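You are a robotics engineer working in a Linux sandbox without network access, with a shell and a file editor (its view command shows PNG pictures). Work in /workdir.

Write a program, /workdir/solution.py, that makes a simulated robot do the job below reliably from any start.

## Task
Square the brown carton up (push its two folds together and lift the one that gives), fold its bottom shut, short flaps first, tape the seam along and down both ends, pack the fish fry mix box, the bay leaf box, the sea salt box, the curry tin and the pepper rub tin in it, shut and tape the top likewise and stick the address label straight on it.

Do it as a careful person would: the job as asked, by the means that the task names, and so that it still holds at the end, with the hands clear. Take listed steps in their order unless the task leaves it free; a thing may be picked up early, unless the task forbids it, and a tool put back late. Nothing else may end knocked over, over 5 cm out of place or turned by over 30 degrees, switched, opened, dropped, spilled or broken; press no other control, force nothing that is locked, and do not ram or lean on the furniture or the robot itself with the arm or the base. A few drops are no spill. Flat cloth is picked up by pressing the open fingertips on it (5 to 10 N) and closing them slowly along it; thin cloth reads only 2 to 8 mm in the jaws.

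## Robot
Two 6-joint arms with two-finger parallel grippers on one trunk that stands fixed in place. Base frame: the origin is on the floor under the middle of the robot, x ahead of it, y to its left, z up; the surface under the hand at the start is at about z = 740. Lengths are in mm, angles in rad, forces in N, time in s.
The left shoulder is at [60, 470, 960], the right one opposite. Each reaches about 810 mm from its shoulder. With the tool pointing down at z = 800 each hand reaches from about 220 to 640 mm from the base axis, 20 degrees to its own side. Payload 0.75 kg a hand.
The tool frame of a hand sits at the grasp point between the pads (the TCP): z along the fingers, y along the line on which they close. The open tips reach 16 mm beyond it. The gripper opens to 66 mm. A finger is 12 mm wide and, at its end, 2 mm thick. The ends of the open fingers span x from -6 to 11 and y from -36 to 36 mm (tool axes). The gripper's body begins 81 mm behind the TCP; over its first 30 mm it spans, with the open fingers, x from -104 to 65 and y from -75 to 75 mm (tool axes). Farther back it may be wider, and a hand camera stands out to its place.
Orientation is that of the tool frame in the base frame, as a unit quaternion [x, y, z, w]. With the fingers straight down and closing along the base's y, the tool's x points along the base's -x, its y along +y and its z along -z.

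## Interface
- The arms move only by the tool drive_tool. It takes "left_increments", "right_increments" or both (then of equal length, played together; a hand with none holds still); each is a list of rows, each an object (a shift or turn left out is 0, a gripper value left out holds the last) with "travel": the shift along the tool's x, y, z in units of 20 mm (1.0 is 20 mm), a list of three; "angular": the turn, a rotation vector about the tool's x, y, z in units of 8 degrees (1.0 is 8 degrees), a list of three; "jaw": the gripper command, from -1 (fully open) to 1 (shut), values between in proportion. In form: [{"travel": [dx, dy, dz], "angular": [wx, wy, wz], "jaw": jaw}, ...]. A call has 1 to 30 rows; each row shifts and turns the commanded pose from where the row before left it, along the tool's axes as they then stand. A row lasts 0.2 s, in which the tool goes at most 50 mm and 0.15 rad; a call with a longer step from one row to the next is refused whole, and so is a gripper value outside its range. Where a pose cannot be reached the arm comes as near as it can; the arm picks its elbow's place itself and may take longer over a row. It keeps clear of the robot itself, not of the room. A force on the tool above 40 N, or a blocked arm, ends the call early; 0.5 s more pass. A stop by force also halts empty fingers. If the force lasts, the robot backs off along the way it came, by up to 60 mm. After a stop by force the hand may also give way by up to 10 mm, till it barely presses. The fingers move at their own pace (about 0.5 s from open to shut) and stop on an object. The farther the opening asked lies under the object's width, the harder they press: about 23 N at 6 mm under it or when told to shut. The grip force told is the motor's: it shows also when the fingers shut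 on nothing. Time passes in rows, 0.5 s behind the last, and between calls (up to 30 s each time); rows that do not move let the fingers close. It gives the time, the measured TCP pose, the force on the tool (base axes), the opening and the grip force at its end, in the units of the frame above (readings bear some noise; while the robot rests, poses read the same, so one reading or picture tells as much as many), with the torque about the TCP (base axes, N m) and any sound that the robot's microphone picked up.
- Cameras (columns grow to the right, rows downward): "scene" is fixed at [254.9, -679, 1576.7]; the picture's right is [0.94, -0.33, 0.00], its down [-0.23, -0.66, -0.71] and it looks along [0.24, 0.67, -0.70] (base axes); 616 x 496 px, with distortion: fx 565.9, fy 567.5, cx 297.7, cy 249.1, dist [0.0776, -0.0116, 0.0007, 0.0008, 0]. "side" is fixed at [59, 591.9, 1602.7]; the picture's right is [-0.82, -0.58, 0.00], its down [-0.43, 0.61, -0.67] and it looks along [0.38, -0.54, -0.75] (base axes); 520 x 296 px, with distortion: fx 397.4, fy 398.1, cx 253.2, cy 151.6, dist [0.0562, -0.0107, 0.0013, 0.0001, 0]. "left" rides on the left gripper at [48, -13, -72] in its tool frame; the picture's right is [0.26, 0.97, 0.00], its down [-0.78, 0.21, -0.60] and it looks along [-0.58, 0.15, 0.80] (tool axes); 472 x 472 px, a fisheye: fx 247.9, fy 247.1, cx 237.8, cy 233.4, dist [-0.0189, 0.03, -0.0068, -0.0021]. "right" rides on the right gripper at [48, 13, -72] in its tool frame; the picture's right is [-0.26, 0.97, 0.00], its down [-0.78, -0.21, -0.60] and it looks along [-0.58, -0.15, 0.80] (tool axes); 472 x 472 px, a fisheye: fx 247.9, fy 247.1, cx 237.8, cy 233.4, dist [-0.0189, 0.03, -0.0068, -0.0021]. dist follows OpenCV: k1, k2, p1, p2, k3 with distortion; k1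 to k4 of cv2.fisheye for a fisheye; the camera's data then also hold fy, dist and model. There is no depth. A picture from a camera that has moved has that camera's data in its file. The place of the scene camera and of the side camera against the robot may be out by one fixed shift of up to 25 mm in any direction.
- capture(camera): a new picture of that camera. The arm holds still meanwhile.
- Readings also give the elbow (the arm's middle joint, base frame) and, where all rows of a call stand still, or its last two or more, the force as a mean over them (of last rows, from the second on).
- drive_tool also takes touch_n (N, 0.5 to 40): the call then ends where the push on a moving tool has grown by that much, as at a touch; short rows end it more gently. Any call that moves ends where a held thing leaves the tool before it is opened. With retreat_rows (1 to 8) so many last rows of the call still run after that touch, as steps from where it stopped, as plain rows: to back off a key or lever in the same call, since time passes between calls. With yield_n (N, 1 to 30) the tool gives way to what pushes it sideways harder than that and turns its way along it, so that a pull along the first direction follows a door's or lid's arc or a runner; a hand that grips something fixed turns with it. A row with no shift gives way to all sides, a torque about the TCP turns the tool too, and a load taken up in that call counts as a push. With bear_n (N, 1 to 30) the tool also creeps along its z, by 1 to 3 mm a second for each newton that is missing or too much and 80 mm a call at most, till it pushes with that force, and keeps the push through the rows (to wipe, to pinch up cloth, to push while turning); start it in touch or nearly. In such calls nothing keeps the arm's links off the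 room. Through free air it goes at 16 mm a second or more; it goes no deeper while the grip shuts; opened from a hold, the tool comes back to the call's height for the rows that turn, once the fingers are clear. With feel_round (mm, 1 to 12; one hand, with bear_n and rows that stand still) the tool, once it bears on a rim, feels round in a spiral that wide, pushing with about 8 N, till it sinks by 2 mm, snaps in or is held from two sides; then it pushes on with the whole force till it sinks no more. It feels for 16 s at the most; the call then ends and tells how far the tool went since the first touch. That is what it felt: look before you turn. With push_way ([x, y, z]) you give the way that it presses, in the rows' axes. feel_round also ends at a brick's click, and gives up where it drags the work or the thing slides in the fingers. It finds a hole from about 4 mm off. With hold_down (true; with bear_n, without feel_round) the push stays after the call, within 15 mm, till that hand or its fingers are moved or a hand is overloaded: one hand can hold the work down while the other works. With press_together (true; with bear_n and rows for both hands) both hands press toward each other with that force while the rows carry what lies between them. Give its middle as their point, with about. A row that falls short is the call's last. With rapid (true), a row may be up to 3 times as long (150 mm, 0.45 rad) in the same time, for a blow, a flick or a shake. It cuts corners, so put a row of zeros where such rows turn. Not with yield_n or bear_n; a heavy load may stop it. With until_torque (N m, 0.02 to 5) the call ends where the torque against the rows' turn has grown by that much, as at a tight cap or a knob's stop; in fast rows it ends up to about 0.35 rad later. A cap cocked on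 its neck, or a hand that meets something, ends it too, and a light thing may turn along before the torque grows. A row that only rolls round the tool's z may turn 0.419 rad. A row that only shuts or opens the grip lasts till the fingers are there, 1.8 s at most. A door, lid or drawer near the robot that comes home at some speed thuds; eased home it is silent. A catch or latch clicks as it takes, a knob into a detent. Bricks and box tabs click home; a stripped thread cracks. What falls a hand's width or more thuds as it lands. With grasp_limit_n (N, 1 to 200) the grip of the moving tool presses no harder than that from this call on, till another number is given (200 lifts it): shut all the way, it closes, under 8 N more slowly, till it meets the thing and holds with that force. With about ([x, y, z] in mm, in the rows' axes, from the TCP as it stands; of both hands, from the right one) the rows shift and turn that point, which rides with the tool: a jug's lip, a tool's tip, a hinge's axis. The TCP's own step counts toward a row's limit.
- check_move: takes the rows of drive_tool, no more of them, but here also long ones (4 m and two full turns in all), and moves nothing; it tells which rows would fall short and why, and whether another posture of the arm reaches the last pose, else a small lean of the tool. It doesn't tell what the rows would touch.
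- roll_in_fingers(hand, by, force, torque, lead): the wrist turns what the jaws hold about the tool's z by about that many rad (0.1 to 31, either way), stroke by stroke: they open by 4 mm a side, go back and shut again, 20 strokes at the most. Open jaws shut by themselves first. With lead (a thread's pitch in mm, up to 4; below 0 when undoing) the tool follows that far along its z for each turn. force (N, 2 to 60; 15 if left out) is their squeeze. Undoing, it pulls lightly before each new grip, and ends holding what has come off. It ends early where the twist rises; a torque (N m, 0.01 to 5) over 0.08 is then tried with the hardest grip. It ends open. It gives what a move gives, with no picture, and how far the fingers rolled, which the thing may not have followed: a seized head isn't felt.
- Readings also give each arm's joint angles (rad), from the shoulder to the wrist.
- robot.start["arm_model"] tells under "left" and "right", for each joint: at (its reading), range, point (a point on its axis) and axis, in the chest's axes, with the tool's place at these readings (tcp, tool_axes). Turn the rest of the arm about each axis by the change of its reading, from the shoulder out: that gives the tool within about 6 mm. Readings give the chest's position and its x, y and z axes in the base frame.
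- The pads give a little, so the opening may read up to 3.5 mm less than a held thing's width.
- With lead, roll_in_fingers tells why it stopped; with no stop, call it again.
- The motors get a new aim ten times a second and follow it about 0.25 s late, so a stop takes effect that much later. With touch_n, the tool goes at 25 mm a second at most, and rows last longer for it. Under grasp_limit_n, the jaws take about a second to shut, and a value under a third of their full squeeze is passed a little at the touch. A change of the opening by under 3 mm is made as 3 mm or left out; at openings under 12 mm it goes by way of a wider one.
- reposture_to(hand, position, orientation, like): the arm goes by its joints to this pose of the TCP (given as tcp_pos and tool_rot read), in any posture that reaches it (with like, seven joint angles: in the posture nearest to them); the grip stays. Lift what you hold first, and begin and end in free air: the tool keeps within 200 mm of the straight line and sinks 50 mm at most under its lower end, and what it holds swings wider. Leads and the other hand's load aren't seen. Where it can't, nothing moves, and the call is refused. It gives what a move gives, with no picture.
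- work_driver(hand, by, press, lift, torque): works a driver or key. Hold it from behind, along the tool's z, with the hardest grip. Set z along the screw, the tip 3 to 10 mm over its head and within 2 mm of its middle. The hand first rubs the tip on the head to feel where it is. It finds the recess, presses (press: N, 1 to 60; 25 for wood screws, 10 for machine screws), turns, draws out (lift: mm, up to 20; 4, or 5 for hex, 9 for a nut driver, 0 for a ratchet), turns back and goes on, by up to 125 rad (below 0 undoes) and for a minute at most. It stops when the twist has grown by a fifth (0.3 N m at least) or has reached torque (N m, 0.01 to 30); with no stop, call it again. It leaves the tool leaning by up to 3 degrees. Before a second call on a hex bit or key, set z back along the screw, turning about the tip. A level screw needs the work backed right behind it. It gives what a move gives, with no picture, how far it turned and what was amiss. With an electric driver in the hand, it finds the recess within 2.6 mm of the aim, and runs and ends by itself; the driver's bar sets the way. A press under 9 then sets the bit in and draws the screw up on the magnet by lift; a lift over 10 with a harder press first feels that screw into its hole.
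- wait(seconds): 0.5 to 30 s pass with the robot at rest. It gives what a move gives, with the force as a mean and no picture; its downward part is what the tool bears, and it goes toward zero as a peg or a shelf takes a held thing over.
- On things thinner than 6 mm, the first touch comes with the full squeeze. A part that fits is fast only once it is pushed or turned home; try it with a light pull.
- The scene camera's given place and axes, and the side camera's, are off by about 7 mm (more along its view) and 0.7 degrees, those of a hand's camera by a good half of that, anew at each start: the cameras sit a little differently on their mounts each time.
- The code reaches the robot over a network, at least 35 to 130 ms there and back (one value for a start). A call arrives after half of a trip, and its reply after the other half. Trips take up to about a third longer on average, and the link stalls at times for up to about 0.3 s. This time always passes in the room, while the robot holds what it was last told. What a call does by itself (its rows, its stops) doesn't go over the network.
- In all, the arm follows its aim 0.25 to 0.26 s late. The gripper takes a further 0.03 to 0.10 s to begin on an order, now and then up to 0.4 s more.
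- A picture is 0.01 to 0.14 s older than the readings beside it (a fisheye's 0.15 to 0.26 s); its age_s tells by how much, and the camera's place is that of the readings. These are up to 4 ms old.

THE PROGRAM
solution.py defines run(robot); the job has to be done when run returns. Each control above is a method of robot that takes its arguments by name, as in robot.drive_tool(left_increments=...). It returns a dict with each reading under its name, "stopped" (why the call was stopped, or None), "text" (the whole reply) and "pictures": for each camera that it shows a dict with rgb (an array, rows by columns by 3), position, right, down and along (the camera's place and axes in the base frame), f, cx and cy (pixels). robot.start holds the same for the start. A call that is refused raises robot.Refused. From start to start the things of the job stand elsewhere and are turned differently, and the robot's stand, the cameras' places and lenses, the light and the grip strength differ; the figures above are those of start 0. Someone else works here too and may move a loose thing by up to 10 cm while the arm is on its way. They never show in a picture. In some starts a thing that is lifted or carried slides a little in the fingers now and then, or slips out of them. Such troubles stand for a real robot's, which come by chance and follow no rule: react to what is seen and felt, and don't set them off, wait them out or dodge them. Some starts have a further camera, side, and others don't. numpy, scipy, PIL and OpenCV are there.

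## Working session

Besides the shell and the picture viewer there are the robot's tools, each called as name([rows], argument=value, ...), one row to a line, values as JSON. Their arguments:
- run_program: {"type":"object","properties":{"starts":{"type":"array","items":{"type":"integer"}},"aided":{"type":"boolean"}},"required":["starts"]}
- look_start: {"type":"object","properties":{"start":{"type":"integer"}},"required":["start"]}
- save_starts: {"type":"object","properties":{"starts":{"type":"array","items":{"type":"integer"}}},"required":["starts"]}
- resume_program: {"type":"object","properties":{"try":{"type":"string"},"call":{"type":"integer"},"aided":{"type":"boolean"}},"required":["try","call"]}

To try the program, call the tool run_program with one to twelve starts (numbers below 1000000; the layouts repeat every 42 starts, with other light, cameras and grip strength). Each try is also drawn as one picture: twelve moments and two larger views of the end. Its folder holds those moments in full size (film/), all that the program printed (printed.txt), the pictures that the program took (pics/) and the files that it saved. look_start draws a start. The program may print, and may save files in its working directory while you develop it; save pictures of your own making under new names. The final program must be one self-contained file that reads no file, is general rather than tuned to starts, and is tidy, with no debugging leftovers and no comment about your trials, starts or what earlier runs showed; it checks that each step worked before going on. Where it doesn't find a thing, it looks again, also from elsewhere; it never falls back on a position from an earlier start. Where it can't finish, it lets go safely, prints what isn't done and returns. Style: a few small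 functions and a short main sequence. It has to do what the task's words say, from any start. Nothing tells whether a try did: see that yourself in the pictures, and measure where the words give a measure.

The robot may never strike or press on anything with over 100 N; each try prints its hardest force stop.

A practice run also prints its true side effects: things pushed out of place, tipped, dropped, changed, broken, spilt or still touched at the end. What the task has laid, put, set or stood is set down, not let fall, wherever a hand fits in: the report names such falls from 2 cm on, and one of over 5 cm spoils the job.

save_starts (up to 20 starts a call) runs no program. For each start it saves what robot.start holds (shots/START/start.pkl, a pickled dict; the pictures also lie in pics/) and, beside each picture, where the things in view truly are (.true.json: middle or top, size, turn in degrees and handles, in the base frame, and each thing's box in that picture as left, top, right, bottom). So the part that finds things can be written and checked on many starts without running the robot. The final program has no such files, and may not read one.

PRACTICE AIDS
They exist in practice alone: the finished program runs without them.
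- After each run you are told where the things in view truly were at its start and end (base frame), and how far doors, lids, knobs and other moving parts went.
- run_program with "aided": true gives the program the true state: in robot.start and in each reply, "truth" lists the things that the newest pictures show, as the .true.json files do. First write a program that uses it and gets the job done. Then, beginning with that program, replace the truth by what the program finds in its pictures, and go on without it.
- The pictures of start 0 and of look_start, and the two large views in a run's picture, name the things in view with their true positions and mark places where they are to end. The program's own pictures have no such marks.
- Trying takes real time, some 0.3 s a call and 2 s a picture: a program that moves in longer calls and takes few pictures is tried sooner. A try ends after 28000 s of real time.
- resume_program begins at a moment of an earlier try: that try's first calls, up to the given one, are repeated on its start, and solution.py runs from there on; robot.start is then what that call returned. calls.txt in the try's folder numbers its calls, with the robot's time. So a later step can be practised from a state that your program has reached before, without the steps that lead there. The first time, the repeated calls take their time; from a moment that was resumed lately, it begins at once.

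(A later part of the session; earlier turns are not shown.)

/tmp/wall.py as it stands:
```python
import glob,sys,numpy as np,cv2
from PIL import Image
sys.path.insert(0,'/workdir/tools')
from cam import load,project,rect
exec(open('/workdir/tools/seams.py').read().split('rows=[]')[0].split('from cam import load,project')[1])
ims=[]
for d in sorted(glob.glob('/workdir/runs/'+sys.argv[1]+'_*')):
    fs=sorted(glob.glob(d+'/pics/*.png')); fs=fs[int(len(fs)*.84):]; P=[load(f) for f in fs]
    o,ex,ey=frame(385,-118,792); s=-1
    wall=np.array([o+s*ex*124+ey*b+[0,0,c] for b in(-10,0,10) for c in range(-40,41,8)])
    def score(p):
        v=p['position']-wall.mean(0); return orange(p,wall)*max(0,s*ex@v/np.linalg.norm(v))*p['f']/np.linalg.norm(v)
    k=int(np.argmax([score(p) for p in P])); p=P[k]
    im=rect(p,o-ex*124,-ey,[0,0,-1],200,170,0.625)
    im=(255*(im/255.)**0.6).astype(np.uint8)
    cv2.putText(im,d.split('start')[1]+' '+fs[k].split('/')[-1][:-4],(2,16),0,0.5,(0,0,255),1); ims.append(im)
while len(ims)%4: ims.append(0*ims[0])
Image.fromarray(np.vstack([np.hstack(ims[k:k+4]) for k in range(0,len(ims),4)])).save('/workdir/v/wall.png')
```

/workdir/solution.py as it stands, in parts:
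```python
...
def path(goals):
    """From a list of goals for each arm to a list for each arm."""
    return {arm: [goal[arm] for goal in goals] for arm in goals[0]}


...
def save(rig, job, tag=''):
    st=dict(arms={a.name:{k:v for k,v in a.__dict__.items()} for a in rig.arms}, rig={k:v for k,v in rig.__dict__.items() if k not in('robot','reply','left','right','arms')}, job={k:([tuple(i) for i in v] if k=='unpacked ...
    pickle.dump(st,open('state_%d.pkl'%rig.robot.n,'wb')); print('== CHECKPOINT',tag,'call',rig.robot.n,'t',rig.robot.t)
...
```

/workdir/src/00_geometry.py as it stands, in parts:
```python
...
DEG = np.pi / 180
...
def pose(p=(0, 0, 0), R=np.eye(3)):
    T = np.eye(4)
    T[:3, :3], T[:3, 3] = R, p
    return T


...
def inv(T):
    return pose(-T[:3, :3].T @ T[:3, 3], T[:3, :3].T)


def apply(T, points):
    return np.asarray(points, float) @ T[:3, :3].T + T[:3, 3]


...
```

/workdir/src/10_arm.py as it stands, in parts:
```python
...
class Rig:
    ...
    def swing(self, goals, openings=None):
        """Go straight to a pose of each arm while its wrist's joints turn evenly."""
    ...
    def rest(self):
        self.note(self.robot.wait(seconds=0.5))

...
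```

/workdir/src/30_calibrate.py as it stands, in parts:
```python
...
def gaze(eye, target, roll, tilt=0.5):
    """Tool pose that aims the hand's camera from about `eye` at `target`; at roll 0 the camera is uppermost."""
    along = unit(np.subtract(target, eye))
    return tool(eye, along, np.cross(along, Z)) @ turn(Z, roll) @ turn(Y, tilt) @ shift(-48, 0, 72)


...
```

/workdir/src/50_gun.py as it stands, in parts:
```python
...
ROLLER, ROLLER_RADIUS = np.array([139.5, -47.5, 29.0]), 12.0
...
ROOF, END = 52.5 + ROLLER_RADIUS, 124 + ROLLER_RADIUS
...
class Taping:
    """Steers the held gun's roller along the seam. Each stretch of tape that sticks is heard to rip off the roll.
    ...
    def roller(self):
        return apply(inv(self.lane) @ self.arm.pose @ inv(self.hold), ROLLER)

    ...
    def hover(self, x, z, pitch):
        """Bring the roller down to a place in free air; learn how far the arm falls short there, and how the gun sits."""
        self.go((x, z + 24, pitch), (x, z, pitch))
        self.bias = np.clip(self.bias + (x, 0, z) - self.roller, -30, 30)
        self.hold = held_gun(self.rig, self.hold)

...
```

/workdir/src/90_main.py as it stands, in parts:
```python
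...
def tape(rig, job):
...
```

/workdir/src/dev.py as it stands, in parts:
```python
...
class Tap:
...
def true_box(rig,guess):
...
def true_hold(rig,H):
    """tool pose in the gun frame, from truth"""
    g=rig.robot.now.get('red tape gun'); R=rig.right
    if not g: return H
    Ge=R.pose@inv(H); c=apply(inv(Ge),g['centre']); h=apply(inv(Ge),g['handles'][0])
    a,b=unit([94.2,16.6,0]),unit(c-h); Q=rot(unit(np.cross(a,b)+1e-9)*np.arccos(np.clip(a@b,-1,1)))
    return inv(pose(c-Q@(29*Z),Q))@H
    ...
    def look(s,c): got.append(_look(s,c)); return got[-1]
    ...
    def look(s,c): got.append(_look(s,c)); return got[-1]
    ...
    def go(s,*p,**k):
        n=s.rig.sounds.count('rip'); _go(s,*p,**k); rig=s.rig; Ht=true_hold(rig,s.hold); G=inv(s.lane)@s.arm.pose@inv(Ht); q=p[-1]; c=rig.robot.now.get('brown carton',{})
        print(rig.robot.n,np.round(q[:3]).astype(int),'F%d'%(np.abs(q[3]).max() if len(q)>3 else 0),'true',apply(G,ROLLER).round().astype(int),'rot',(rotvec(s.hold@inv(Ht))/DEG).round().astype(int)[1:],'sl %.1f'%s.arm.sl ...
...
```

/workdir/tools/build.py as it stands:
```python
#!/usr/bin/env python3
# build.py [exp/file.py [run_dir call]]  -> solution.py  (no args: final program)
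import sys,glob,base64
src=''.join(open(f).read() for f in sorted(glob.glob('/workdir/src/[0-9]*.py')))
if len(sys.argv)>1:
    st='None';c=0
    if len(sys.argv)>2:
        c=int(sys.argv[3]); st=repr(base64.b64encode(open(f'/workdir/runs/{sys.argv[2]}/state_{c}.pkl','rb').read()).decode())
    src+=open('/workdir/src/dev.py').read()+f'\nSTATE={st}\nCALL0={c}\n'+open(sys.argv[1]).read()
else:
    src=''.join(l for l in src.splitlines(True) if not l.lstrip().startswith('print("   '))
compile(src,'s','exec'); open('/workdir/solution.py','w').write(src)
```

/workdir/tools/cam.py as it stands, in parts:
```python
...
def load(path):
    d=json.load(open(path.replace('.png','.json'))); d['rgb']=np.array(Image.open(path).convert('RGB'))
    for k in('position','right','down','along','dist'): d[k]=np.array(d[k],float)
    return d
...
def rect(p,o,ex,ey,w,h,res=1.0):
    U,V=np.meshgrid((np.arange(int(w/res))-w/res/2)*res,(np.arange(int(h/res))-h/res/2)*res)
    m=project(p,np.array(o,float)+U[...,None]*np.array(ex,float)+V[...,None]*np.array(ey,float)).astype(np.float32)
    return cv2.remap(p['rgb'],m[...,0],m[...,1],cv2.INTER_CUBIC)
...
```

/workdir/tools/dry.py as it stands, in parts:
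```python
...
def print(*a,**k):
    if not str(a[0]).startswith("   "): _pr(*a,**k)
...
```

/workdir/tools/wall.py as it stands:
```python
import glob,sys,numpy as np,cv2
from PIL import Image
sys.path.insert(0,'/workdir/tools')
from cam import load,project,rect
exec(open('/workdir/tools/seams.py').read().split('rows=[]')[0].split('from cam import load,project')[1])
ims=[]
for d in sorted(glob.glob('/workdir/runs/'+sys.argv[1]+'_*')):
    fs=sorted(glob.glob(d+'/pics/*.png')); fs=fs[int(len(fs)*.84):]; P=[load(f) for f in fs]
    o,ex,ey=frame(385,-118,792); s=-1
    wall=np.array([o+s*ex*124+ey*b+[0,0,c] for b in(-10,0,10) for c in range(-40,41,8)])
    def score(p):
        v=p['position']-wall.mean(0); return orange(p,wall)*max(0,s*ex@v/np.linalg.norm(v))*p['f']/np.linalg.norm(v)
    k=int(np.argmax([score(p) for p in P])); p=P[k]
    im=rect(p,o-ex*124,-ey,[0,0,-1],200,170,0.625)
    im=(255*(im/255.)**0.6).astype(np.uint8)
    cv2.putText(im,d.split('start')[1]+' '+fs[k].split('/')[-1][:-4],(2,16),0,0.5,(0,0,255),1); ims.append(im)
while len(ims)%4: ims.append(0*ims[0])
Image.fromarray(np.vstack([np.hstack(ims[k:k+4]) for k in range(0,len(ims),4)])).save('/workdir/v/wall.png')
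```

run_program(starts=[260], aided=true)

```text
start 260: the program ran to its end; ended at 20 s after 9 calls; force stops 0; side effects: none; picture: runs/112_start260/film.png
truly, at the start (base frame, mm): brown carton middle [474.0, -59.0, 742.0], turned -99.0 degrees; fish fry mix box middle [380.0, 268.0, 772.0], turned 127.0 degrees; brown carton inside top [430.0, -52.0, 828.0], turned -99.0 degrees; bay leaf box middle [491.0, 282.0, 767.0], turned 127.0 degrees; sea salt box middle [512.0, 421.0, 769.0], turned 127.0 degrees; curry tin middle [432.0, 369.0, 772.0], turned 124.0 degrees; pepper rub tin middle [571.0, 334.0, 772.0], turned 124.0 degrees; address label middle [736.0, -445.0, 815.0], turned -82.0 degrees; brown carton front bottom flap middle [381.0, -44.0, 742.0], turned to 0.0 degrees (shut 90.0, open 0.0); brown carton left bottom flap middle [391.0, -10.0, 749.0], turned to 0.0 degrees (shut 90.0, open 0.0); seasoning board middle [459.0, 321.0, 746.0], turned 124.0 degrees; brown carton back bottom flap middle [355.0, -212.0, 752.0], turned to 0.0 degrees (shut 90.0, open 0.0); brown carton right bottom flap middle [354.0, -248.0, 745.0], turned to -0.0 degrees (shut 90.0, open 0.0); brown carton left wall middle [479.0, -24.0, 749.0], turned to 2.0 degrees (shut 90.0, open 0.0); brown carton back wall middle [448.0, -227.0, 752.0], turned to 178.0 degrees (shut 90.0, open 0.0); brown carton right wall middle [442.0, -262.0, 745.0], turned to 2.0 degrees (shut 90.0, open 0.0)
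truly, at the end (base frame, mm): brown carton middle [474.0, -59.0, 742.0], turned -99.0 degrees; fish fry mix box middle [380.0, 268.0, 772.0], turned 127.0 degrees; brown carton inside top [430.0, -52.0, 828.0], turned -99.0 degrees; bay leaf box middle [491.0, 282.0, 767.0], turned 127.0 degrees; sea salt box middle [512.0, 421.0, 769.0], turned 127.0 degrees; curry tin middle [432.0, 369.0, 772.0], turned 124.0 degrees; pepper rub tin middle [571.0, 334.0, 772.0], turned 124.0 degrees; address label middle [736.0, -445.0, 815.0], turned -82.0 degrees; carton leaflet middle [819.0, -15.0, 873.0], turned -97.0 degrees; brown carton front top flap middle [567.0, -73.0, 742.0], turned to 0.0 degrees (shut 90.0, open 0.0); brown carton left top flap middle [568.0, -38.0, 749.0], turned to 0.0 degrees (shut 90.0, open 0.0); brown carton back top flap middle [541.0, -241.0, 752.0], turned to 0.0 degrees (shut 90.0, open 0.0); brown carton right top flap middle [531.0, -275.0, 745.0], turned to -0.0 degrees (shut 90.0, open 0.0); brown carton left wall middle [479.0, -24.0, 749.0], turned to 2.0 degrees (shut 90.0, open 0.0); brown carton back wall middle [448.0, -227.0, 752.0], turned to 178.0 degrees (shut 90.0, open 0.0); seasoning board middle [459.0, 321.0, 746.0], turned 124.0 degrees
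truly, parts that move: brown carton front bottom flap turns from 90 (shut) to 0 (open) degrees: 0 at the start, 0 to 0 on the way, 0 at the end; brown carton left bottom flap turns from 90 (shut) to 0 (open) degrees: 0 at the start, 0 to 0 on the way, 0 at the end; brown carton back bottom flap turns from 90 (shut) to 0 (open) degrees: 0 at the start, 0 to 0 on the way, 0 at the end; brown carton right bottom flap turns from 90 (shut) to 0 (open) degrees: -0 at the start, -0 to -0 on the way, -0 at the end; brown carton left wall turns from 90 (shut) to 0 (open) degrees: 2 at the start, 2 to 2 on the way, 2 at the end; brown carton back wall turns from 90 (shut) to 0 (open) degrees: 178 at the start, 178 to 178 on the way, 178 at the end; brown carton right wall turns from 90 (shut) to 0 (open) degrees: 2 at the start, 2 to 2 on the way, 2 at the end; brown carton front top flap turns from 90 (shut) to 0 (open) degrees: 0 at the start, 0 to 0 on the way, 0 at the end
```

```bash
cd /workdir && cp final_111.py solution.py; cat runs/112_start260/out.txt | head; ls runs/112_start260/pics; python3 - <<'EOF'
import sys,glob,numpy as np
sys.path.insert(0,'tools')
from cam import *
ims=[]
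a=np.radians(-97); ex=np.array([np.cos(a),np.sin(a),0]); n=np.array([-np.sin(a),np.cos(a),0]); 
dn=-(np.array([0,0,1])*np.cos(.3)+n*np.sin(.3))
for f in sorted(glob.glob('runs/112_start260/pics/00[1-9]_right.png'))[:2]:
    p=load(f); ims.append(rect(p,(800,-15,873),ex,dn,400,340,0.55))
Image.fromarray(np.hstack(ims)).save('v/sheet.png')
EOF
```

```text
0.33473348246240037 [ 616.9 -132.7  937.2]
0.29382631535917514 [ 685.9 -139.3  900.7]
0.40903444109130593 [ 681.  -150.   958.6]
== CHECKPOINT end call 9 t 20.2
   rss 119 cpu 1
min slack {}
000_left.json
000_left.png
000_right.json
000_right.png
000_scene.json
000_scene.png
000_side.json
000_side.png
004_right.json
004_right.png
008_right.json
008_right.png
012_right.json
012_right.png
```

View /workdir/v/sheet.png

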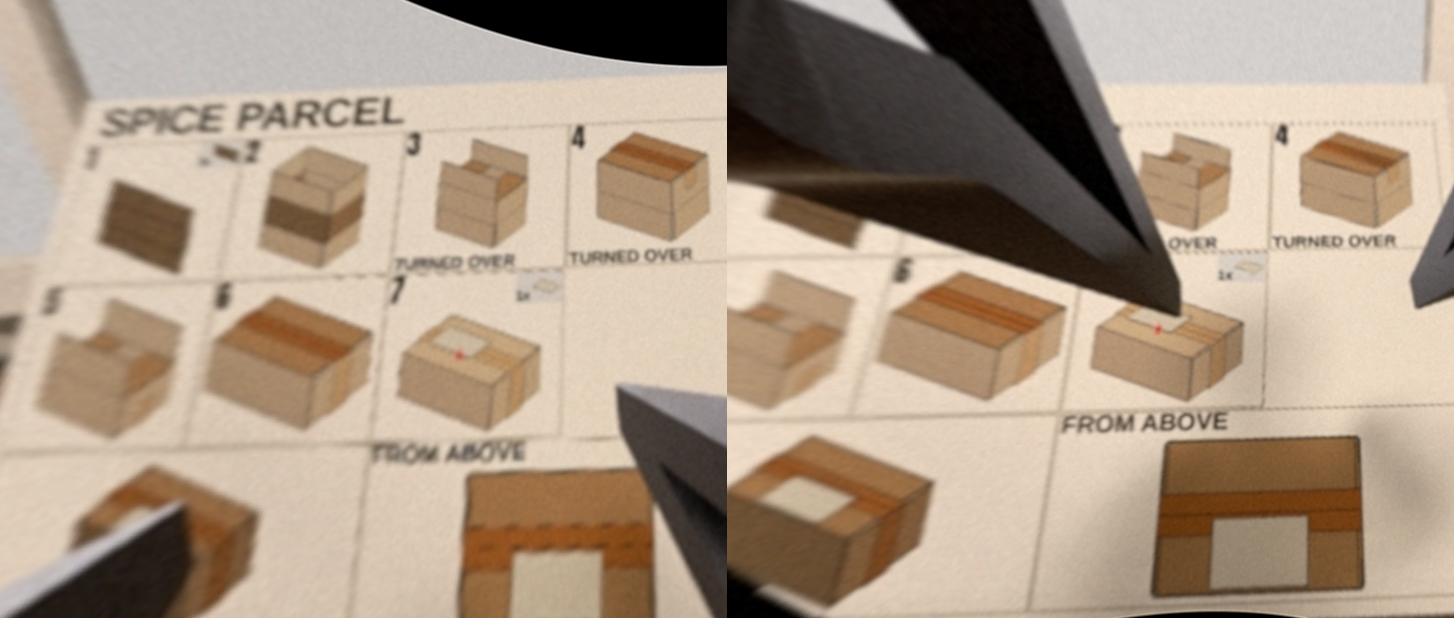

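```bash
cd /workdir
cat tools/tape3.py | cut -c1-330; cat tools/lib.py | cut -c1-200; ls -d runs/10[1-5]_* | tr '\n' ' '
```

```text
# tape3.py wall(1|2|roof) runs... : per hover: true y/z (believed y) at the hover and at each push; * = rip, S = snap
import sys
exec(open('/workdir/tools/lib.py').read())
dev=open('/workdir/src/dev.py').read(); exec(dev[dev.index('def true_box'):dev.index('def keep(rig')])
class B: pass
W=sys.argv[1]
for d in sorted(sum([glob.glob('/workdir/runs/'+p+'*') for p in sys.argv[2:]],[])):
    try: st=pickle.load(open(max(glob.glob(d+'/state_*.pkl'),key=lambda f:int(f.split('_')[-1][:-4])),'rb')); log=pickle.load(open(d+'/log.pkl','rb'))
    except Exception: continue
    off=st['offset']; arm=object.__new__(Arm); arm.__dict__.update(st['arms']['right']); S=[{k:v for k,v in s.items() if k!='views'} for s in records(d)]
    rig=B(); rig.robot=B(); rig.right=arm; rows={}
    for n,name,r in log:
        if not 17<r.get('right_opening',0)<28 and name!='capture': continue
        H=[s['found'] for s in S if s['tag']=='held tape gun' and s['n']<=n]; bs=[s for s in S if s['tag']=='box' and s['n']<=n and s['found'] is not None]
        if not H or not bs: continue
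        if name=='drive_tool':
            rig.robot.now={t['name']:{k:(np.add(v,off) if k in('centre','pivot','handles','top') and len(v) else v) for k,v in t.items()} for t in r.get('truth',[])}; arm.update(r)
        if 'red tape gun' not in getattr(rig.robot,'now',{}) or 'brown carton' not in rig.robot.now or not 17<arm.opening<28: continue
        box=bs[-1]['found']; H=H[-1]; bel=apply(inv(box)@arm.pose@inv(H),ROLLER); h=str(r.get('heard')); M=inv(true_box(rig,box))@arm.pose@inv(true_hold(rig,H)); G=apply(M,ROLLER)
        pitch=np.arctan2(-M[2,0],-M[0,0])/DEG
        where='1' if bel[2]<58 and bel[0]<-90 and pitch>97 else '2' if bel[2]<62 and bel[0]>90 and pitch<50 else 'roof' if bel[2]<84 and abs(bel[0])<130 and 75<pitch<103 else ''
        if where!=W or abs(bel[1])>70 or abs(bel[0])>158: continue
        row=rows.setdefault((bs[-1]['n'],int(box[2,3])),[]); mark='*'*h.count('rip')+'S'*h.count('snap')
        if name=='capture': row.append('|h %d(%d)/%d:'%(G[1],bel[1],G[2]))
        elif W=='roof':
            if G[2]<69 or mark: row.append('%d,%d%s'%(G[0],G[1],mark))
        elif abs(G[0])<143 and abs(bel[0])<140 or mark: row.append('%d(%d)/%d%s'%(G[1],bel[1],G[2],mark))
    for k,v in rows.items(): print('%-7s%4d %s'%(d[14:].replace('_start','/'),k[0],'B' if k[1]>830 else 'T'),' '.join(v))
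import os; os.environ["OMP_NUM_THREADS"]=os.environ["OPENBLAS_NUM_THREADS"]="1"
import glob,json,pickle,sys
from PIL import Image
sys.path.insert(0,'/workdir/tools')
from mont import mont
for _f in sorted(glob.glob('/workdir/src/[0-9]*.py')): exec(compile(open(_f).read(),_f,'exec'))
np.set_printoptions(precision=2,suppress=True,linewidth=200)
class Fake:
    def __init__(s,n=0): s.start=pickle.load(open(f'/workdir/shots/{n}/start.pkl','rb'))
def loadpic(path):
    d=json.load(open(path.replace('.png','.json'))); d['rgb']=np.array(Image.open(path).convert('RGB')); return d
def asview(d):
    T=d.get('given',d['T'])
    class A: read=d['read']; q=d['q']; opening=d['opening']; terms=np.zeros(6); corrected=staticmethod(lambda r,q:r)
    v=View(dict(rgb=d['rgb'],position=T[:3,3],right=T[:3,0],down=T[:3,1],along=T[:3,2],f=d['focal'][0],fy=d['focal'][1],cx=d['centre'][0],cy=d['centre'][1],dist=d['dist']),A)
    v.tool=d['tool']; v.T=d['T']; return v
def records(d):
    if os.path.exists(d+'/shots.pkl'): yield from pickle.load(open(d+'/shots.pkl','rb'))
    elif os.path.exists(d+'/shots.pkls'):
        with open(d+'/shots.pkls','rb') as f:
            while True:
                try: yield pickle.load(f)
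                except (EOFError,pickle.UnpicklingError): return
def shots(pat,tag,ok=lambda s:True):
    for d in sorted(glob.glob('/workdir/runs/'+pat)):
        for s in records(d):
            if s['tag']==tag and ok(s): s=dict(s); s['run']=d.split('/')[-1].replace('_start','/')+':%d'%s['n']; s['views']=[asview(v) for v in s['views']]; yield s
def overlay(v,shape,place,zoom=2,crop=True,mask=True,col=(0,255,255)):
    im=v.rgb.copy()
    if mask: im[v.tones[...,3]<.5]=(im[v.tones[...,3]<.5]*0.6+(60,0,60)).astype(np.uint8)
    im=cv2.resize(im,None,fx=zoom,fy=zoom,interpolation=cv2.INTER_CUBIC); P=np.vstack([shape.probes(v,place,0)[0].mean(0) for _ in range(2)]); px=(v.project(apply(place,P))+.5)*zoom-.5
    for p in px: cv2.circle(im,(int(round(p[0])),int(round(p[1]))),1,col,-1)
    if crop and len(px):
        c=(px.min(0)+px.max(0))/2; h=int(max(np.ptp(px,axis=0).max()/2*1.15,30)); im=cv2.resize(cv2.getRectSubPix(im,(2*h,2*h),tuple(map(float,c))),(360,360),interpolation=cv2.INTER_AREA if h>180 else
    return im
def err(T,true,per=2*np.pi): return np.r_[(T-true)[:2,3],wrap(yaw_of(T)-yaw_of(true),per)/DEG].round(1)
def rect(v,o,ex,ey,w,h,res=1.0,gain=1.0,step=None):
    U,V=np.meshgrid((np.arange(int(w/res))-w/res/2)*res,(np.arange(int(h/res))-h/res/2)*res)
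    m=v.project(np.array(o,float)+U[...,None]*np.array(ex,float)+V[...,None]*np.array(ey,float)).astype(np.float32)
    im=cv2.remap(v.rgb,m[...,0],m[...,1],cv2.INTER_CUBIC); im=(255*(im/255.)**(1/gain)).astype(np.uint8)
    if step:
        H,W=im.shape[:2]; o=im.copy()
        for k in range(-60,61):
            x=int(W/2+k*step/res);y=int(H/2+k*step/res); c=(0,255,255) if k%5==0 else (255,255,255)
            cv2.line(o,(x,0),(x,H),c,1);cv2.line(o,(0,y),(W,y),c,1)
        im=cv2.addWeighted(im,.7,o,.3,0)
    return im
def newest(): 
    return sorted(glob.glob('/workdir/runs/*'))[-1]
runs/101_start112 runs/101_start122 runs/101_start152 runs/101_start155 runs/101_start45 runs/101_start96 runs/102_start105 runs/102_start112 runs/102_start47 runs/102_start49 runs/102_start50 runs/102_start60 runs/102_start66 runs/102_start77 runs/103_start0 runs/103_start105 runs/103_start2 runs/103_start4 runs/103_start6 runs/103_start9 runs/104_start10 runs/104_start105 runs/104_start11 runs/104_start12 runs/104_start2 runs/104_start4 runs/105_start1 runs/105_start13 runs/105_start14 runs/105_start15 runs/105_start16 runs/105_start17 runs/105_start20 runs/105_start22 runs/105_start23 runs/105_start25 
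```

```bash
cd /workdir && cat > tools/tape4.py <<'EOF'
# tape4.py wall(1|2) runs... : per hover: true z(believed z)/true x at hover and each push; * = rip, S = snap
import sys
s=open('/workdir/tools/tape3.py').read()
s=s.replace("'|h %d(%d)/%d:'%(G[1],bel[1],G[2])","'| h%.0f(%.0f):'%(G[2],bel[2])").replace("'%d(%d)/%d%s'%(G[1],bel[1],G[2],mark)","'%.0f(%.0f)%s'%(G[2],bel[2],mark)")
exec(s)
EOF
python3 tools/tape4.py 1 105_ 104_ | cut -c1-200; echo; python3 tools/tape4.py 2 105_ | cut -c1-200; ls runs/105_start13 | tr '\n' ' '
```

```text
104/10  160 B | h19(16): 16(15)* | h45(42): 40(39)* 47(45)
104/10  494 T | h31(28): 16(15)* | h47(45): 50(47)* 49(47)
104/105 169 B | h15(15): 9(13)* 16(19) | h44(43): 46(48) 44(50) 41(51) 40(53) | h45(43): 47(48)*
104/11  173 B | h16(12): 16(15) 12(16) 10(19)* 22(21) | h47(43): 48(48) 44(49) 42(51) 43(53) | h50(48): 46(49) 43(50) 43(52)*
104/11  548 T | h28(25): 10(12) 8(15) 5(17) 4(20) 23(26)* | h23(18): 14(13) 13(15) 10(18) 8(21) | h19(12): 11(7) 7(8) 6(11) 4(14) 3(8) 4(10) 5(15) 30(32) | h30(26): 28(25)* 25(21) | h48(42): 40(36)*
104/11  691 T | h31(27): 10(14) 7(16)* 18(20) | h47(42): 46(42) 44(43) 39(46) 38(49) | h55(48): 45(39) 43(41) 36(44) 37(47) 44(43)* | h43(35): 37(32) 33(34) 32(36)*
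104/11  791 T | h32(29): 13(15) 10(16) 6(18)* 17(19) | h47(40): 44(38) 40(40) 36(44) 36(47) | h56(51): 44(40) 39(42) 36(45) 36(47) | h43(36): 38(34) 34(37) 33(38)* 45(45)*
104/11  928 T | h29(26): 12(14) 9(16)* 21(22) | h44(41): 41(38) 38(40) 36(43) 35(47) | h54(49): 40(39) 37(40) 35(43) 34(46) | h41(32): 36(32) 32(34) 31(37)*
104/12  293 B | h15(11): 17(13) 17(15)* | h45(40): 41(37)*
104/12  633 T | h28(24): 17(15) 14(16)* | h51(45): 43(41)*
104/2   164 B | h15(13): 10(12)* 18(18) | h39(37): 37(38) 31(39) 29(42)*
104/2   530 T | h23(23): 10(13) 5(15)* 16(19) | h44(43): 37(39) 33(40) 31(43)*
104/4   171 B | h18(16): 13(12) 10(15)* | h41(38): 38(38)* 47(45)
104/4   530 T | h26(25): 11(14) 8(15)* 21(21) | h46(43): 41(40) 36(40)*
105/1   199 B | h39(34): 27(23) 25(24)* 25(24) | h56(51): 60(55)* 60(55)
105/1   572 T | h26(23): 13(12)* 13(12) | h46(41): 43(40)* 43(40)
105/13  165 B | h27(23): 18(17)* 18(17) | h48(45): 41(39)* 41(39)
105/13  507 T | h26(24): 17(18)* 17(18) | h46(43): 41(39)* 41(39)
105/14  172 B | h25(21): 16(14) 14(15)* 14(15)* | h48(44): 48(46)* 48(46)
105/14  505 T | h29(23): 17(15)* 17(15) | h53(48): 56(52)* 56(52)
105/15  172 B | h22(17): 15(12) 11(15) 9(18)* 9(18) 22(22) | h45(40): 60(54)* 60(54)
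105/15  560 T | h24(21): 20(20) 16(21) 13(23)* 13(23) | h43(42): 42(43) 40(46) 38(49)* 38(49)
105/16  166 B | h27(24): 19(17)* 19(17) | h46(42): 41(38) 42(40)* 42(40)
105/16  515 T | h25(22): 12(12)* 12(12) | h47(44): 45(43)* 45(43)
105/17  169 B | h28(25): 14(10) 12(12)* 12(12) | h43(41): 39(37)* 39(37)
105/17  536 T | h25(25): 12(14)* 12(14) | h46(45): 38(38)* 38(38)
105/20  169 B | h24(22): 12(12) 9(13)* 9(13) | h43(41): 37(36)* 37(36)
105/20  516 T | h29(27): 13(13) 12(14)* 12(14) | h45(43): 43(43)* 43(43)
105/22  168 B | h16(13): 18(19) 15(21) 13(23)* 13(23) | h45(40): 46(43) 42(45) 40(49)* 40(49)
105/22  302 B | h22(19): 16(15) 13(17) 9(20)* 9(20) | h40(36): 39(37) 36(40) 33(44)* 33(44)
105/22  650 T | h25(22): 13(14) 11(16) 8(19)* 8(19) | h44(41): 39(37)* 39(37)
105/23  168 B | h27(24): 13(13)* 13(13) | h43(41): 41(39)* 41(39)
105/23  509 T | h26(24): 21(19)* 21(19) | h45(43): 42(41)* 42(41)
105/23  628 T | h28(25): 16(15)* 16(15) | h46(43): 44(43)* 44(43)
105/25  163 B | h27(23): 13(13) 11(14)* 11(14) | h40(39): 37(37)* 37(37)
105/25  550 T | h28(26): 13(15)* 13(15) | h47(44): 41(40)* 41(40)

105/1   199 B | h52(49): 35(35)* 35(35) | h20(17): 21(18) 21(19) 19(22) 20(25) | h17(13): 7(4)* 7(4)
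105/1   572 T 36(35)* 36(35) | h19(17): 11(9)* 11(9)
105/13  165 B | h51(51): 32(35)* 32(35) | h18(18): 9(10)* 9(10)
105/13  507 T 32(35)* 32(35) | h17(17): 11(12)* 11(12)
105/14  172 B 35(36)* 35(36) | h19(18): 18(18) 20(20) 19(23) 18(25) | h12(10): 16(15)* 16(15)
105/14  505 T 31(31) 31(34)* 31(34) | h15(15): 9(9)* 9(9)
105/15  172 B | h50(42): 38(33) 39(36)* 39(36) | h20(15): 12(9)* 12(9)
105/15  560 T 33(32) 32(35)* 32(35) | h16(14): 17(16) 17(18)* 17(18)
105/16  166 B | h54(53): 35(35)* 35(35) | h18(16): 13(13)* 13(13)
105/16  515 T 32(34)* 32(34) | h17(17): 17(17)* 17(17)
105/17  169 B | h53(49): 37(37) 37(38)* 37(38) | h19(18): 21(20) 21(22) 22(24) 21(26) | h24(20): 10(9) 11(11) 10(15) 10(18) 15(12) 15(14) 15(14) 14(18) 18(21)* | h18(14): 10(7) 10(7)
105/17  536 T 32(32)* 32(32) | h20(17): 14(12)* 14(12)
105/20  169 B | h53(49): 36(37)* 36(37) | h20(17): 10(9)* 10(9)
105/20  516 T | h49(46): 33(34)* 33(34) | h18(17): 15(14)* 15(14)
105/22  168 B 36(43) 29(43) 29(45)* 29(45) | h4(2): 10(8)* 10(8)
105/22  302 B | h42(40): 44(47) 42(47) 37(51)* 37(51) 11(9)* 11(9)
105/22  650 T 36(35)* 36(35) | h17(15): 19(17) 18(17) 13(21)* 13(21)
105/23  168 B | h55(52): 34(35)* 34(35) | h19(15): 18(16) 18(18) 18(21) 18(24) 15(12)* 15(12)
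105/23  509 T | h51(47): 34(33)* 34(33) | h19(17): 17(15) 18(17) 17(20) 17(23) 19(17) 19(18) 20(19) 20(20) | h15(11): 4(0)*S 4(0)
105/23  628 T 31(33)* 31(33) | h17(15): 18(17) 19(19) 19(21) 19(24) | h14(12): 17(15) 16(16) 18(17) 16(18) | h13(12): 7(4)* 7(4)
105/25  163 B 31(35)* 31(35) 36(39) | h15(15): 14(15)*
105/25  550 T | h46(46): 32(34)* 32(34) | h16(15): 13(14)* 13(14)
calls.txt film film.png log.pkl out.txt pics printed.txt shots.pkls solution.py state_104.pkl state_114.pkl state_135.pkl state_253.pkl state_265.pkl state_317.pkl state_349.pkl state_380.pkl state_412.pkl state_44.pkl state_443.pkl state_453.pkl state_477.pkl state_593.pkl state_642.pkl state_669.pkl state_677.pkl 
```

```bash
cd /workdir && sed -i 's/if not fs: continue//' tools/wall.py && python3 tools/wall.py 105
```

```text
(no output)
```

View /workdir/v/wall.png

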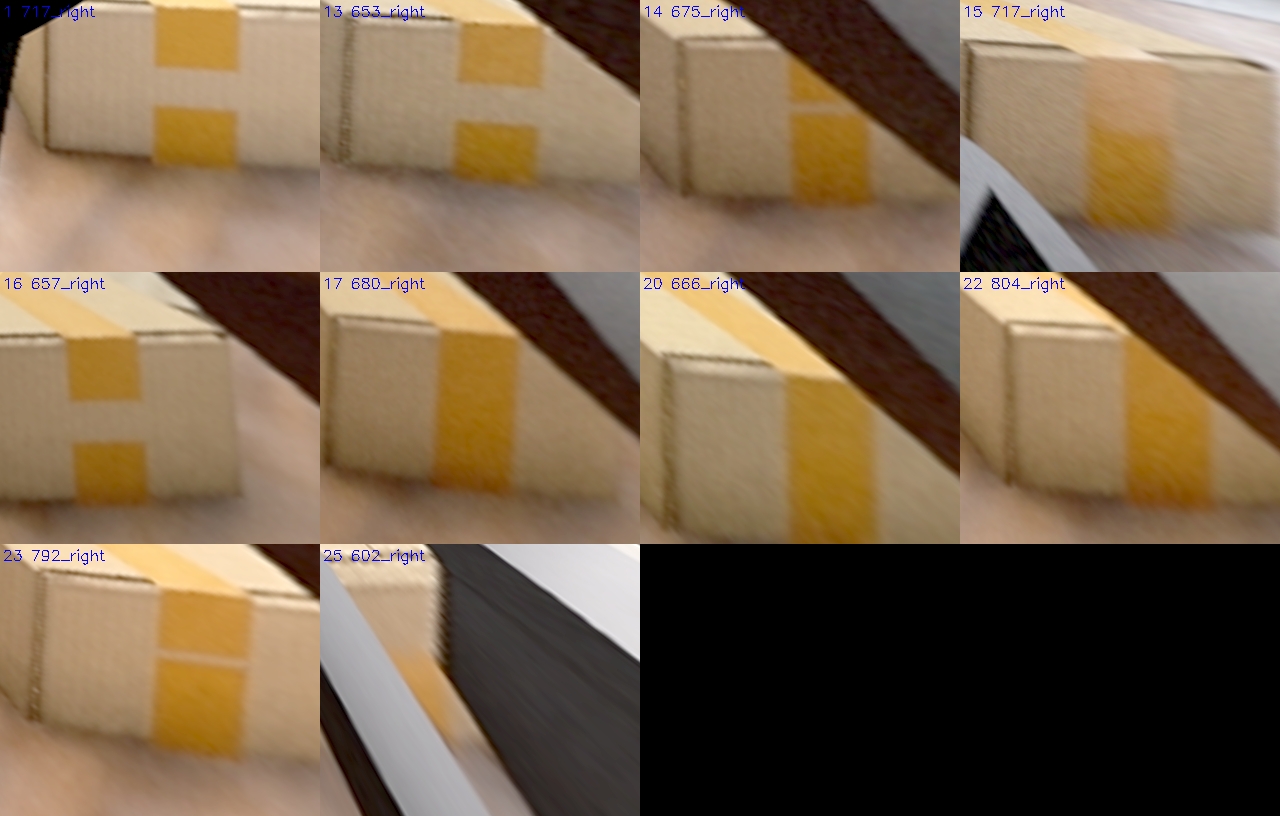

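```bash
cd /workdir && sed -n 152,160p src/dev.py | cut -c1-420; cat > exp/wall1.py <<'EOF'
def say(s,tag):
    rig=s.rig; Ht=true_hold(rig,s.hold); G=inv(true_box(rig,BOX[0]))@s.arm.pose@inv(Ht); c=rig.robot.now.get('brown carton',{})
    print(rig.robot.n,tag,'true',apply(G,ROLLER).round(1),'bel',s.roller.round(),rig.sounds[SEEN[0]:],'F',(BOX[0][:3,:3].T@s.arm.force).round()); SEEN[0]=len(rig.sounds)
BOX=[None]; SEEN=[0]
def along_wall(s,end,pitch):
    zs=range(10,52,6) if end<0 else range(56,8,-5)
    for z in zs:
        s.hover(end*(END+12),z,pitch)
        if end<0: s.bias[2]=0
        for F in (3,5,6.5):
            n=s.rips; s.go((end*END,z,pitch,-F*end*X),speed=30)
            if s.rips>n: s.rig.rest(); break
        say(s,'z%d F%g'%(z,F))
        s.go((end*(END+12),z,pitch),speed=50)
        if len(s.rig.sounds)>SEEN[0]: say(s,'   back')
Taping.along_wall=along_wall
_ts=tape_seam
def tape_seam(rig,box,taping):
    BOX[0]=box; _ts(rig,box,taping)
def experiment(rig,job):
    tape(rig,job)
EOF
python3 tools/build.py exp/wall1.py 105_start13 135
```

```text
def trace_taping():
    _go=Taping.go
    def go(s,*p,**k):
        n=s.rig.sounds.count('rip'); _go(s,*p,**k); rig=s.rig; Ht=true_hold(rig,s.hold); G=inv(s.lane)@s.arm.pose@inv(Ht); q=p[-1]; c=rig.robot.now.get('brown carton',{})
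        print(rig.robot.n,np.round(q[:3]).astype(int),'F%d'%(np.abs(q[3]).max() if len(q)>3 else 0),'true',apply(G,ROLLER).round().astype(int),'rot',(rotvec(s.hold@inv(Ht))/DEG).round().astype(int)[1:],'sl %.1f'%s.arm.slack(s.goal(*q)),'RIP' if s.rig.sounds.count('rip')>n else '')
    Taping.go=go
```

resume_program(try="105_start13", call=135, aided=true)

```text
start 13: the program ran to its end; ended at 484 s after 192 calls; force stops 0; side effects: none; picture: runs/113_start13/film.png
truly, at the start (base frame, mm): brown carton middle [395.0, -95.0, 742.0], turned -90.0 degrees; fish fry mix box middle [457.0, 200.0, 772.0], turned 161.0 degrees; brown carton inside top [350.0, -95.0, 828.0], turned -90.0 degrees; bay leaf box middle [540.0, 274.0, 767.0], turned 161.0 degrees; sea salt box middle [479.0, 401.0, 769.0], turned 161.0 degrees; curry tin middle [443.0, 313.0, 772.0], turned 158.0 degrees; pepper rub tin middle [577.0, 362.0, 772.0], turned 158.0 degrees; address label middle [639.0, -480.0, 815.0], turned -90.0 degrees; brown carton left bottom flap middle [305.0, -60.0, 749.0], turned to 0.0 degrees (shut 90.0, open 0.0); brown carton front bottom flap middle [301.0, -95.0, 742.0], turned to 0.0 degrees (shut 90.0, open 0.0); brown carton left wall middle [395.0, -60.0, 749.0], turned to 2.0 degrees (shut 90.0, open 0.0); seasoning board middle [492.0, 288.0, 746.0], turned 158.0 degrees; brown carton left top flap middle [485.0, -60.0, 749.0], turned to 0.0 degrees (shut 90.0, open 0.0); brown carton front top flap middle [489.0, -95.0, 742.0], turned to 0.0 degrees (shut 90.0, open 0.0); brown carton back bottom flap middle [301.0, -265.0, 752.0], turned to 0.0 degrees (shut 90.0, open 0.0); brown carton back wall middle [395.0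, -265.0, 752.0], turned to 178.0 degrees (shut 90.0, open 0.0)
truly, at the end (base frame, mm): brown carton middle [333.0, -184.0, 876.0], turned -41.0 degrees; fish fry mix box middle [457.0, 200.0, 772.0], turned 161.0 degrees; brown carton inside top [389.0, -118.0, 921.0], turned -41.0 degrees; bay leaf box middle [540.0, 274.0, 767.0], turned 161.0 degrees; sea salt box middle [479.0, 401.0, 769.0], turned 161.0 degrees; curry tin middle [443.0, 313.0, 772.0], turned 158.0 degrees; pepper rub tin middle [577.0, 362.0, 772.0], turned 158.0 degrees; address label middle [639.0, -480.0, 815.0], turned -90.0 degrees; brown carton left bottom flap middle [330.0, -67.0, 923.0], turned to 90.0 degrees (shut 90.0, open 0.0); brown carton back bottom flap middle [418.0, -85.0, 927.0], turned to 90.3 degrees (shut 90.0, open 0.0); brown carton left wall middle [297.0, -39.0, 876.0], turned to 89.9 degrees (shut 90.0, open 0.0); brown carton front bottom flap middle [361.0, -151.0, 927.0], turned to 90.1 degrees (shut 90.0, open 0.0); brown carton right bottom flap middle [449.0, -170.0, 923.0], turned to 90.0 degrees (shut 90.0, open 0.0); brown carton back wall middle [446.0, -52.0, 876.0], turned to 90.1 degrees (shut 90.0, open 0.0); brown carton right wall middle [482.0, -198.0, 876.0], turned to 89.9 degrees (shut 90.0, open 0.0); brown carton left top flap middle [297.0, -38.0, 787.0], turned to -0.9 degrees (shut 90.0, open 0.0)
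truly, parts that move: brown carton left bottom flap turns from 90 (shut) to 0 (open) degrees: 0 at the start, -2.6 to 90 on the way, 90 at the end; brown carton front bottom flap turns from 90 (shut) to 0 (open) degrees: 0 at the start, -2.1 to 90.3 on the way, 90.1 at the end; brown carton left wall turns from 90 (shut) to 0 (open) degrees: 2 at the start, 2 to 135 on the way, 89.9 at the end; brown carton left top flap turns from 90 (shut) to 0 (open) degrees: 0 at the start, -1.2 to 0 on the way, -0.9 at the end; brown carton front top flap turns from 90 (shut) to 0 (open) degrees: 0 at the start, -6.3 to 8.9 on the way, -0.2 at the end; brown carton back bottom flap turns from 90 (shut) to 0 (open) degrees: 0 at the start, -2.2 to 90.3 on the way, 90.3 at the end; brown carton back wall turns from 90 (shut) to 0 (open) degrees: 178 at the start, 45 to 178 on the way, 90.1 at the end; brown carton back top flap turns from 90 (shut) to 0 (open) degrees: 0 at the start, -0.2 to 8.4 on the way, 0.6 at the end
```

```bash
cd /workdir && cp final_111.py solution.py; grep -a "true \[\|silent\|Trouble\|FAIL" runs/113_start13/out.txt | cut -c1-160 | head -50
```

```text
186 z10 F3 true [-139.4   -0.2   12.3] bel [-134.   -1.   12.] ['rip'] F [-8. -5. -4.]
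191 z16 F3 true [-139.2    1.9   23.3] bel [-139.   -1.   19.] ['rip'] F [-9. -6. -3.]
197 z22 F6.5 true [-140.9    1.1   20.7] bel [-127.   -2.   24.] [] F [-12.  -5.  -5.]
202 z28 F3 true [-139.4    0.9   31.7] bel [-137.   -0.   29.] ['rip'] F [-7. -2. -6.]
207 z34 F3 true [-141.2    3.2   35.2] bel [-138.    1.   33.] ['rip'] F [-8. -6. -4.]
213 z40 F6.5 true [-138.9    0.4   37.7] bel [-125.   -2.   41.] [] F [-15.  -8.  -2.]
219 z46 F6.5 true [-139.4    0.9   46.3] bel [-127.   -0.   49.] [] F [-9. -3. -4.]
258 z56 F3 true [134.2  -0.   49.1] bel [135.  -0.  52.] ['rip', 'rip', 'rip', 'rip', 'rip', 'rip', 'rip', 'rip', 'rip', 'rip', 'rip', 'rip', 'rip'] F [ 14. -11
264 z51 F6.5 true [136.1   2.   40.1] bel [135.   1.  45.] [] F [ 16. -10.  -2.]
269 z46 F3 true [134.9   2.9  35.7] bel [138.   1.  35.] ['rip'] F [17. -9. -5.]
275 z41 F6.5 true [136.    0.5  29.1] bel [134.   0.  34.] [] F [10. -3. -5.]
281 z36 F6.5 true [135.1   3.4  23.9] bel [134.   2.  29.] [] F [ 7. -0. -6.]
287 z31 F6.5 true [134.7   2.1  22.1] bel [137.   1.  22.] [] F [10. -4. -6.]
292 z26 F3 true [135.3   1.7  14.1] bel [138.   2.  14.] ['rip'] F [13. -7. -5.]
298 z21 F6.5 true [136.    1.3  10.8] bel [137.   1.  12.] [] F [ 6. -0. -8.]
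304 z16 F6.5 true [135.4   2.2   5.1] bel [137.   2.   5.] [] F [14. -8. -5.]
310 z11 F6.5 true [135.3   2.4   1.7] bel [137.   2.   2.] [] F [11. -5. -5.]
   silent False 19 -5.0
```

```bash
cd /workdir && ls runs/113_start13/pics | grep png | tr '\n' ' '; python3 - <<'EOF'
import glob,numpy as np
from PIL import Image
fs=sorted(glob.glob('runs/113_start13/pics/*right.png'))
print(len(fs))
EOF
awk '$1>=178 && $1<=222' runs/113_start13/calls.txt | awk '{printf "%s:%s:%s ", $1,$2,substr($4,1,3)}'
```

```text
163_right.png 166_right.png 169_left.png 170_right.png 179_left.png 181_right.png 184_left.png 185_right.png 188_right.png 189_left.png 196_right.png 200_right.png 206_right.png 214_right.png 217_right.png 222_right.png 228_right.png 234_right.png 240_right.png 245_right.png 251_right.png 259_right.png 294_right.png 299_right.png 306_right.png 311_right.png 317_right.png 323_right.png 330_right.png 335_right.png 341_right.png 348_right.png 360_right.png 368_left.png 369_right.png 30
178:288.8:dri 179:293.4:dri 180:294.9:dri 181:294.9:cap 182:299.5:dri 183:301.3:dri 184:301.4:cap 185:303.3:dri 186:304.4:wai 187:305.5:dri 188:306.9:dri 189:307.0:cap 190:308.8:dri 191:309.9:wai 192:311.1:dri 193:312.5:dri 194:312.6:cap 195:314.6:dri 196:315.6:dri 197:316.6:dri 198:318.1:dri 199:319.6:dri 200:319.6:cap 201:321.7:dri 202:322.8:wai 203:323.9:dri 204:325.3:dri 205:325.4:cap 206:327.6:dri 207:328.7:wai 208:329.9:dri 209:331.3:dri 210:331.3:cap 211:333.3:dri 212:334.3:dri 213:335.3:dri 214:337.1:dri 215:338.5:dri 216:338.6:cap 217:340.4:dri 218:341.5:dri 219:342.4:dri 220:344.0:dri 221:345.4:dri 222:347.4:dri 
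```

```bash
cd /workdir && python3 - <<'EOF'
import glob,numpy as np
from PIL import Image
fs=['runs/113_start13/pics/%d_right.png'%k for k in (217,222,228,234,240,245)]
ims=[(255*(np.array(Image.open(f).convert('RGB').resize((400,400)))/255.)**0.7).astype(np.uint8) for f in fs]
Image.fromarray(np.vstack([np.hstack(ims[:3]),np.hstack(ims[3:])])).save('v/a.png')
EOF
```

```text
(no output)
```

View /workdir/v/a.png

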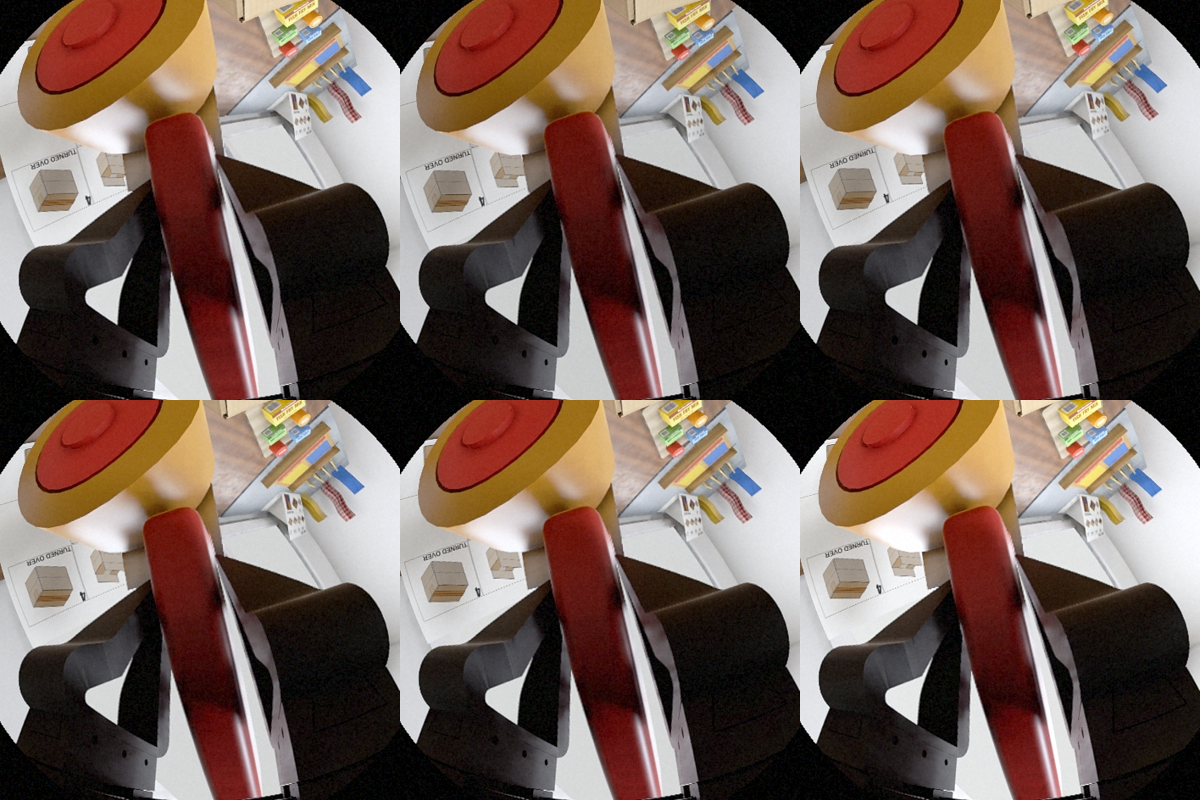

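```bash
cd /workdir
cat > exp/wall2.py <<'EOF'
def say(s,tag):
    rig=s.rig; Ht=true_hold(rig,s.hold); G=inv(true_box(rig,BOX[0]))@s.arm.pose@inv(Ht); c=rig.robot.now.get('brown carton',{})
    print(rig.robot.n,tag,'true',apply(G,ROLLER).round(1),'bel',s.roller.round(),rig.sounds[SEEN[0]:][-3:],'pitch %.0f'%(np.arctan2(-G[2,0],-G[0,0])/DEG),'tilt',c.get('tilt'),c.get('centre')); SEEN[0]=len(rig.sounds)
BOX=[None]; SEEN=[0]
def dab(s,end,z,pitch,back=True):
    s.hover(end*(END+12),z,pitch)
    if end<0: s.bias[2]=0
    for F in (3,5,6.5):
        n=s.rips; s.go((end*END,z,pitch,-F*end*X),speed=30)
        if s.rips>n: s.rig.rest(); break
    say(s,'z%d F%g'%(z,F))
    if back: s.go((end*(END+12),z,pitch),speed=50)
    return F
def along_wall(s,end,pitch):
    if end<0:
        for z in (22,7,25,44): dab(s,end,z,pitch)
    else:
        F=dab(s,end,52,pitch,False)
        for z in range(46,-10,-5):
            s.go((end*END,z,pitch,-(F+2)*end*X),speed=30); say(s,'slide %d'%z)
            if s.roller[2]<8: break
        s.go((end*(END+12),z,pitch),speed=50); say(s,'back')
Taping.along_wall=along_wall
_ts=tape_seam
def tape_seam(rig,box,taping):
    BOX[0]=box; _ts(rig,box,taping)
def experiment(rig,job):
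    tape(rig,job)
    rig.swing({rig.right:gaze(apply(job.box,(-330,0,170)),apply(job.box,(-124,0,0)),np.pi,0.17)}); rig.rest(); rig.look(rig.right)
EOF
python3 tools/build.py exp/wall2.py 105_start13 135
```

```text
(no output)
```

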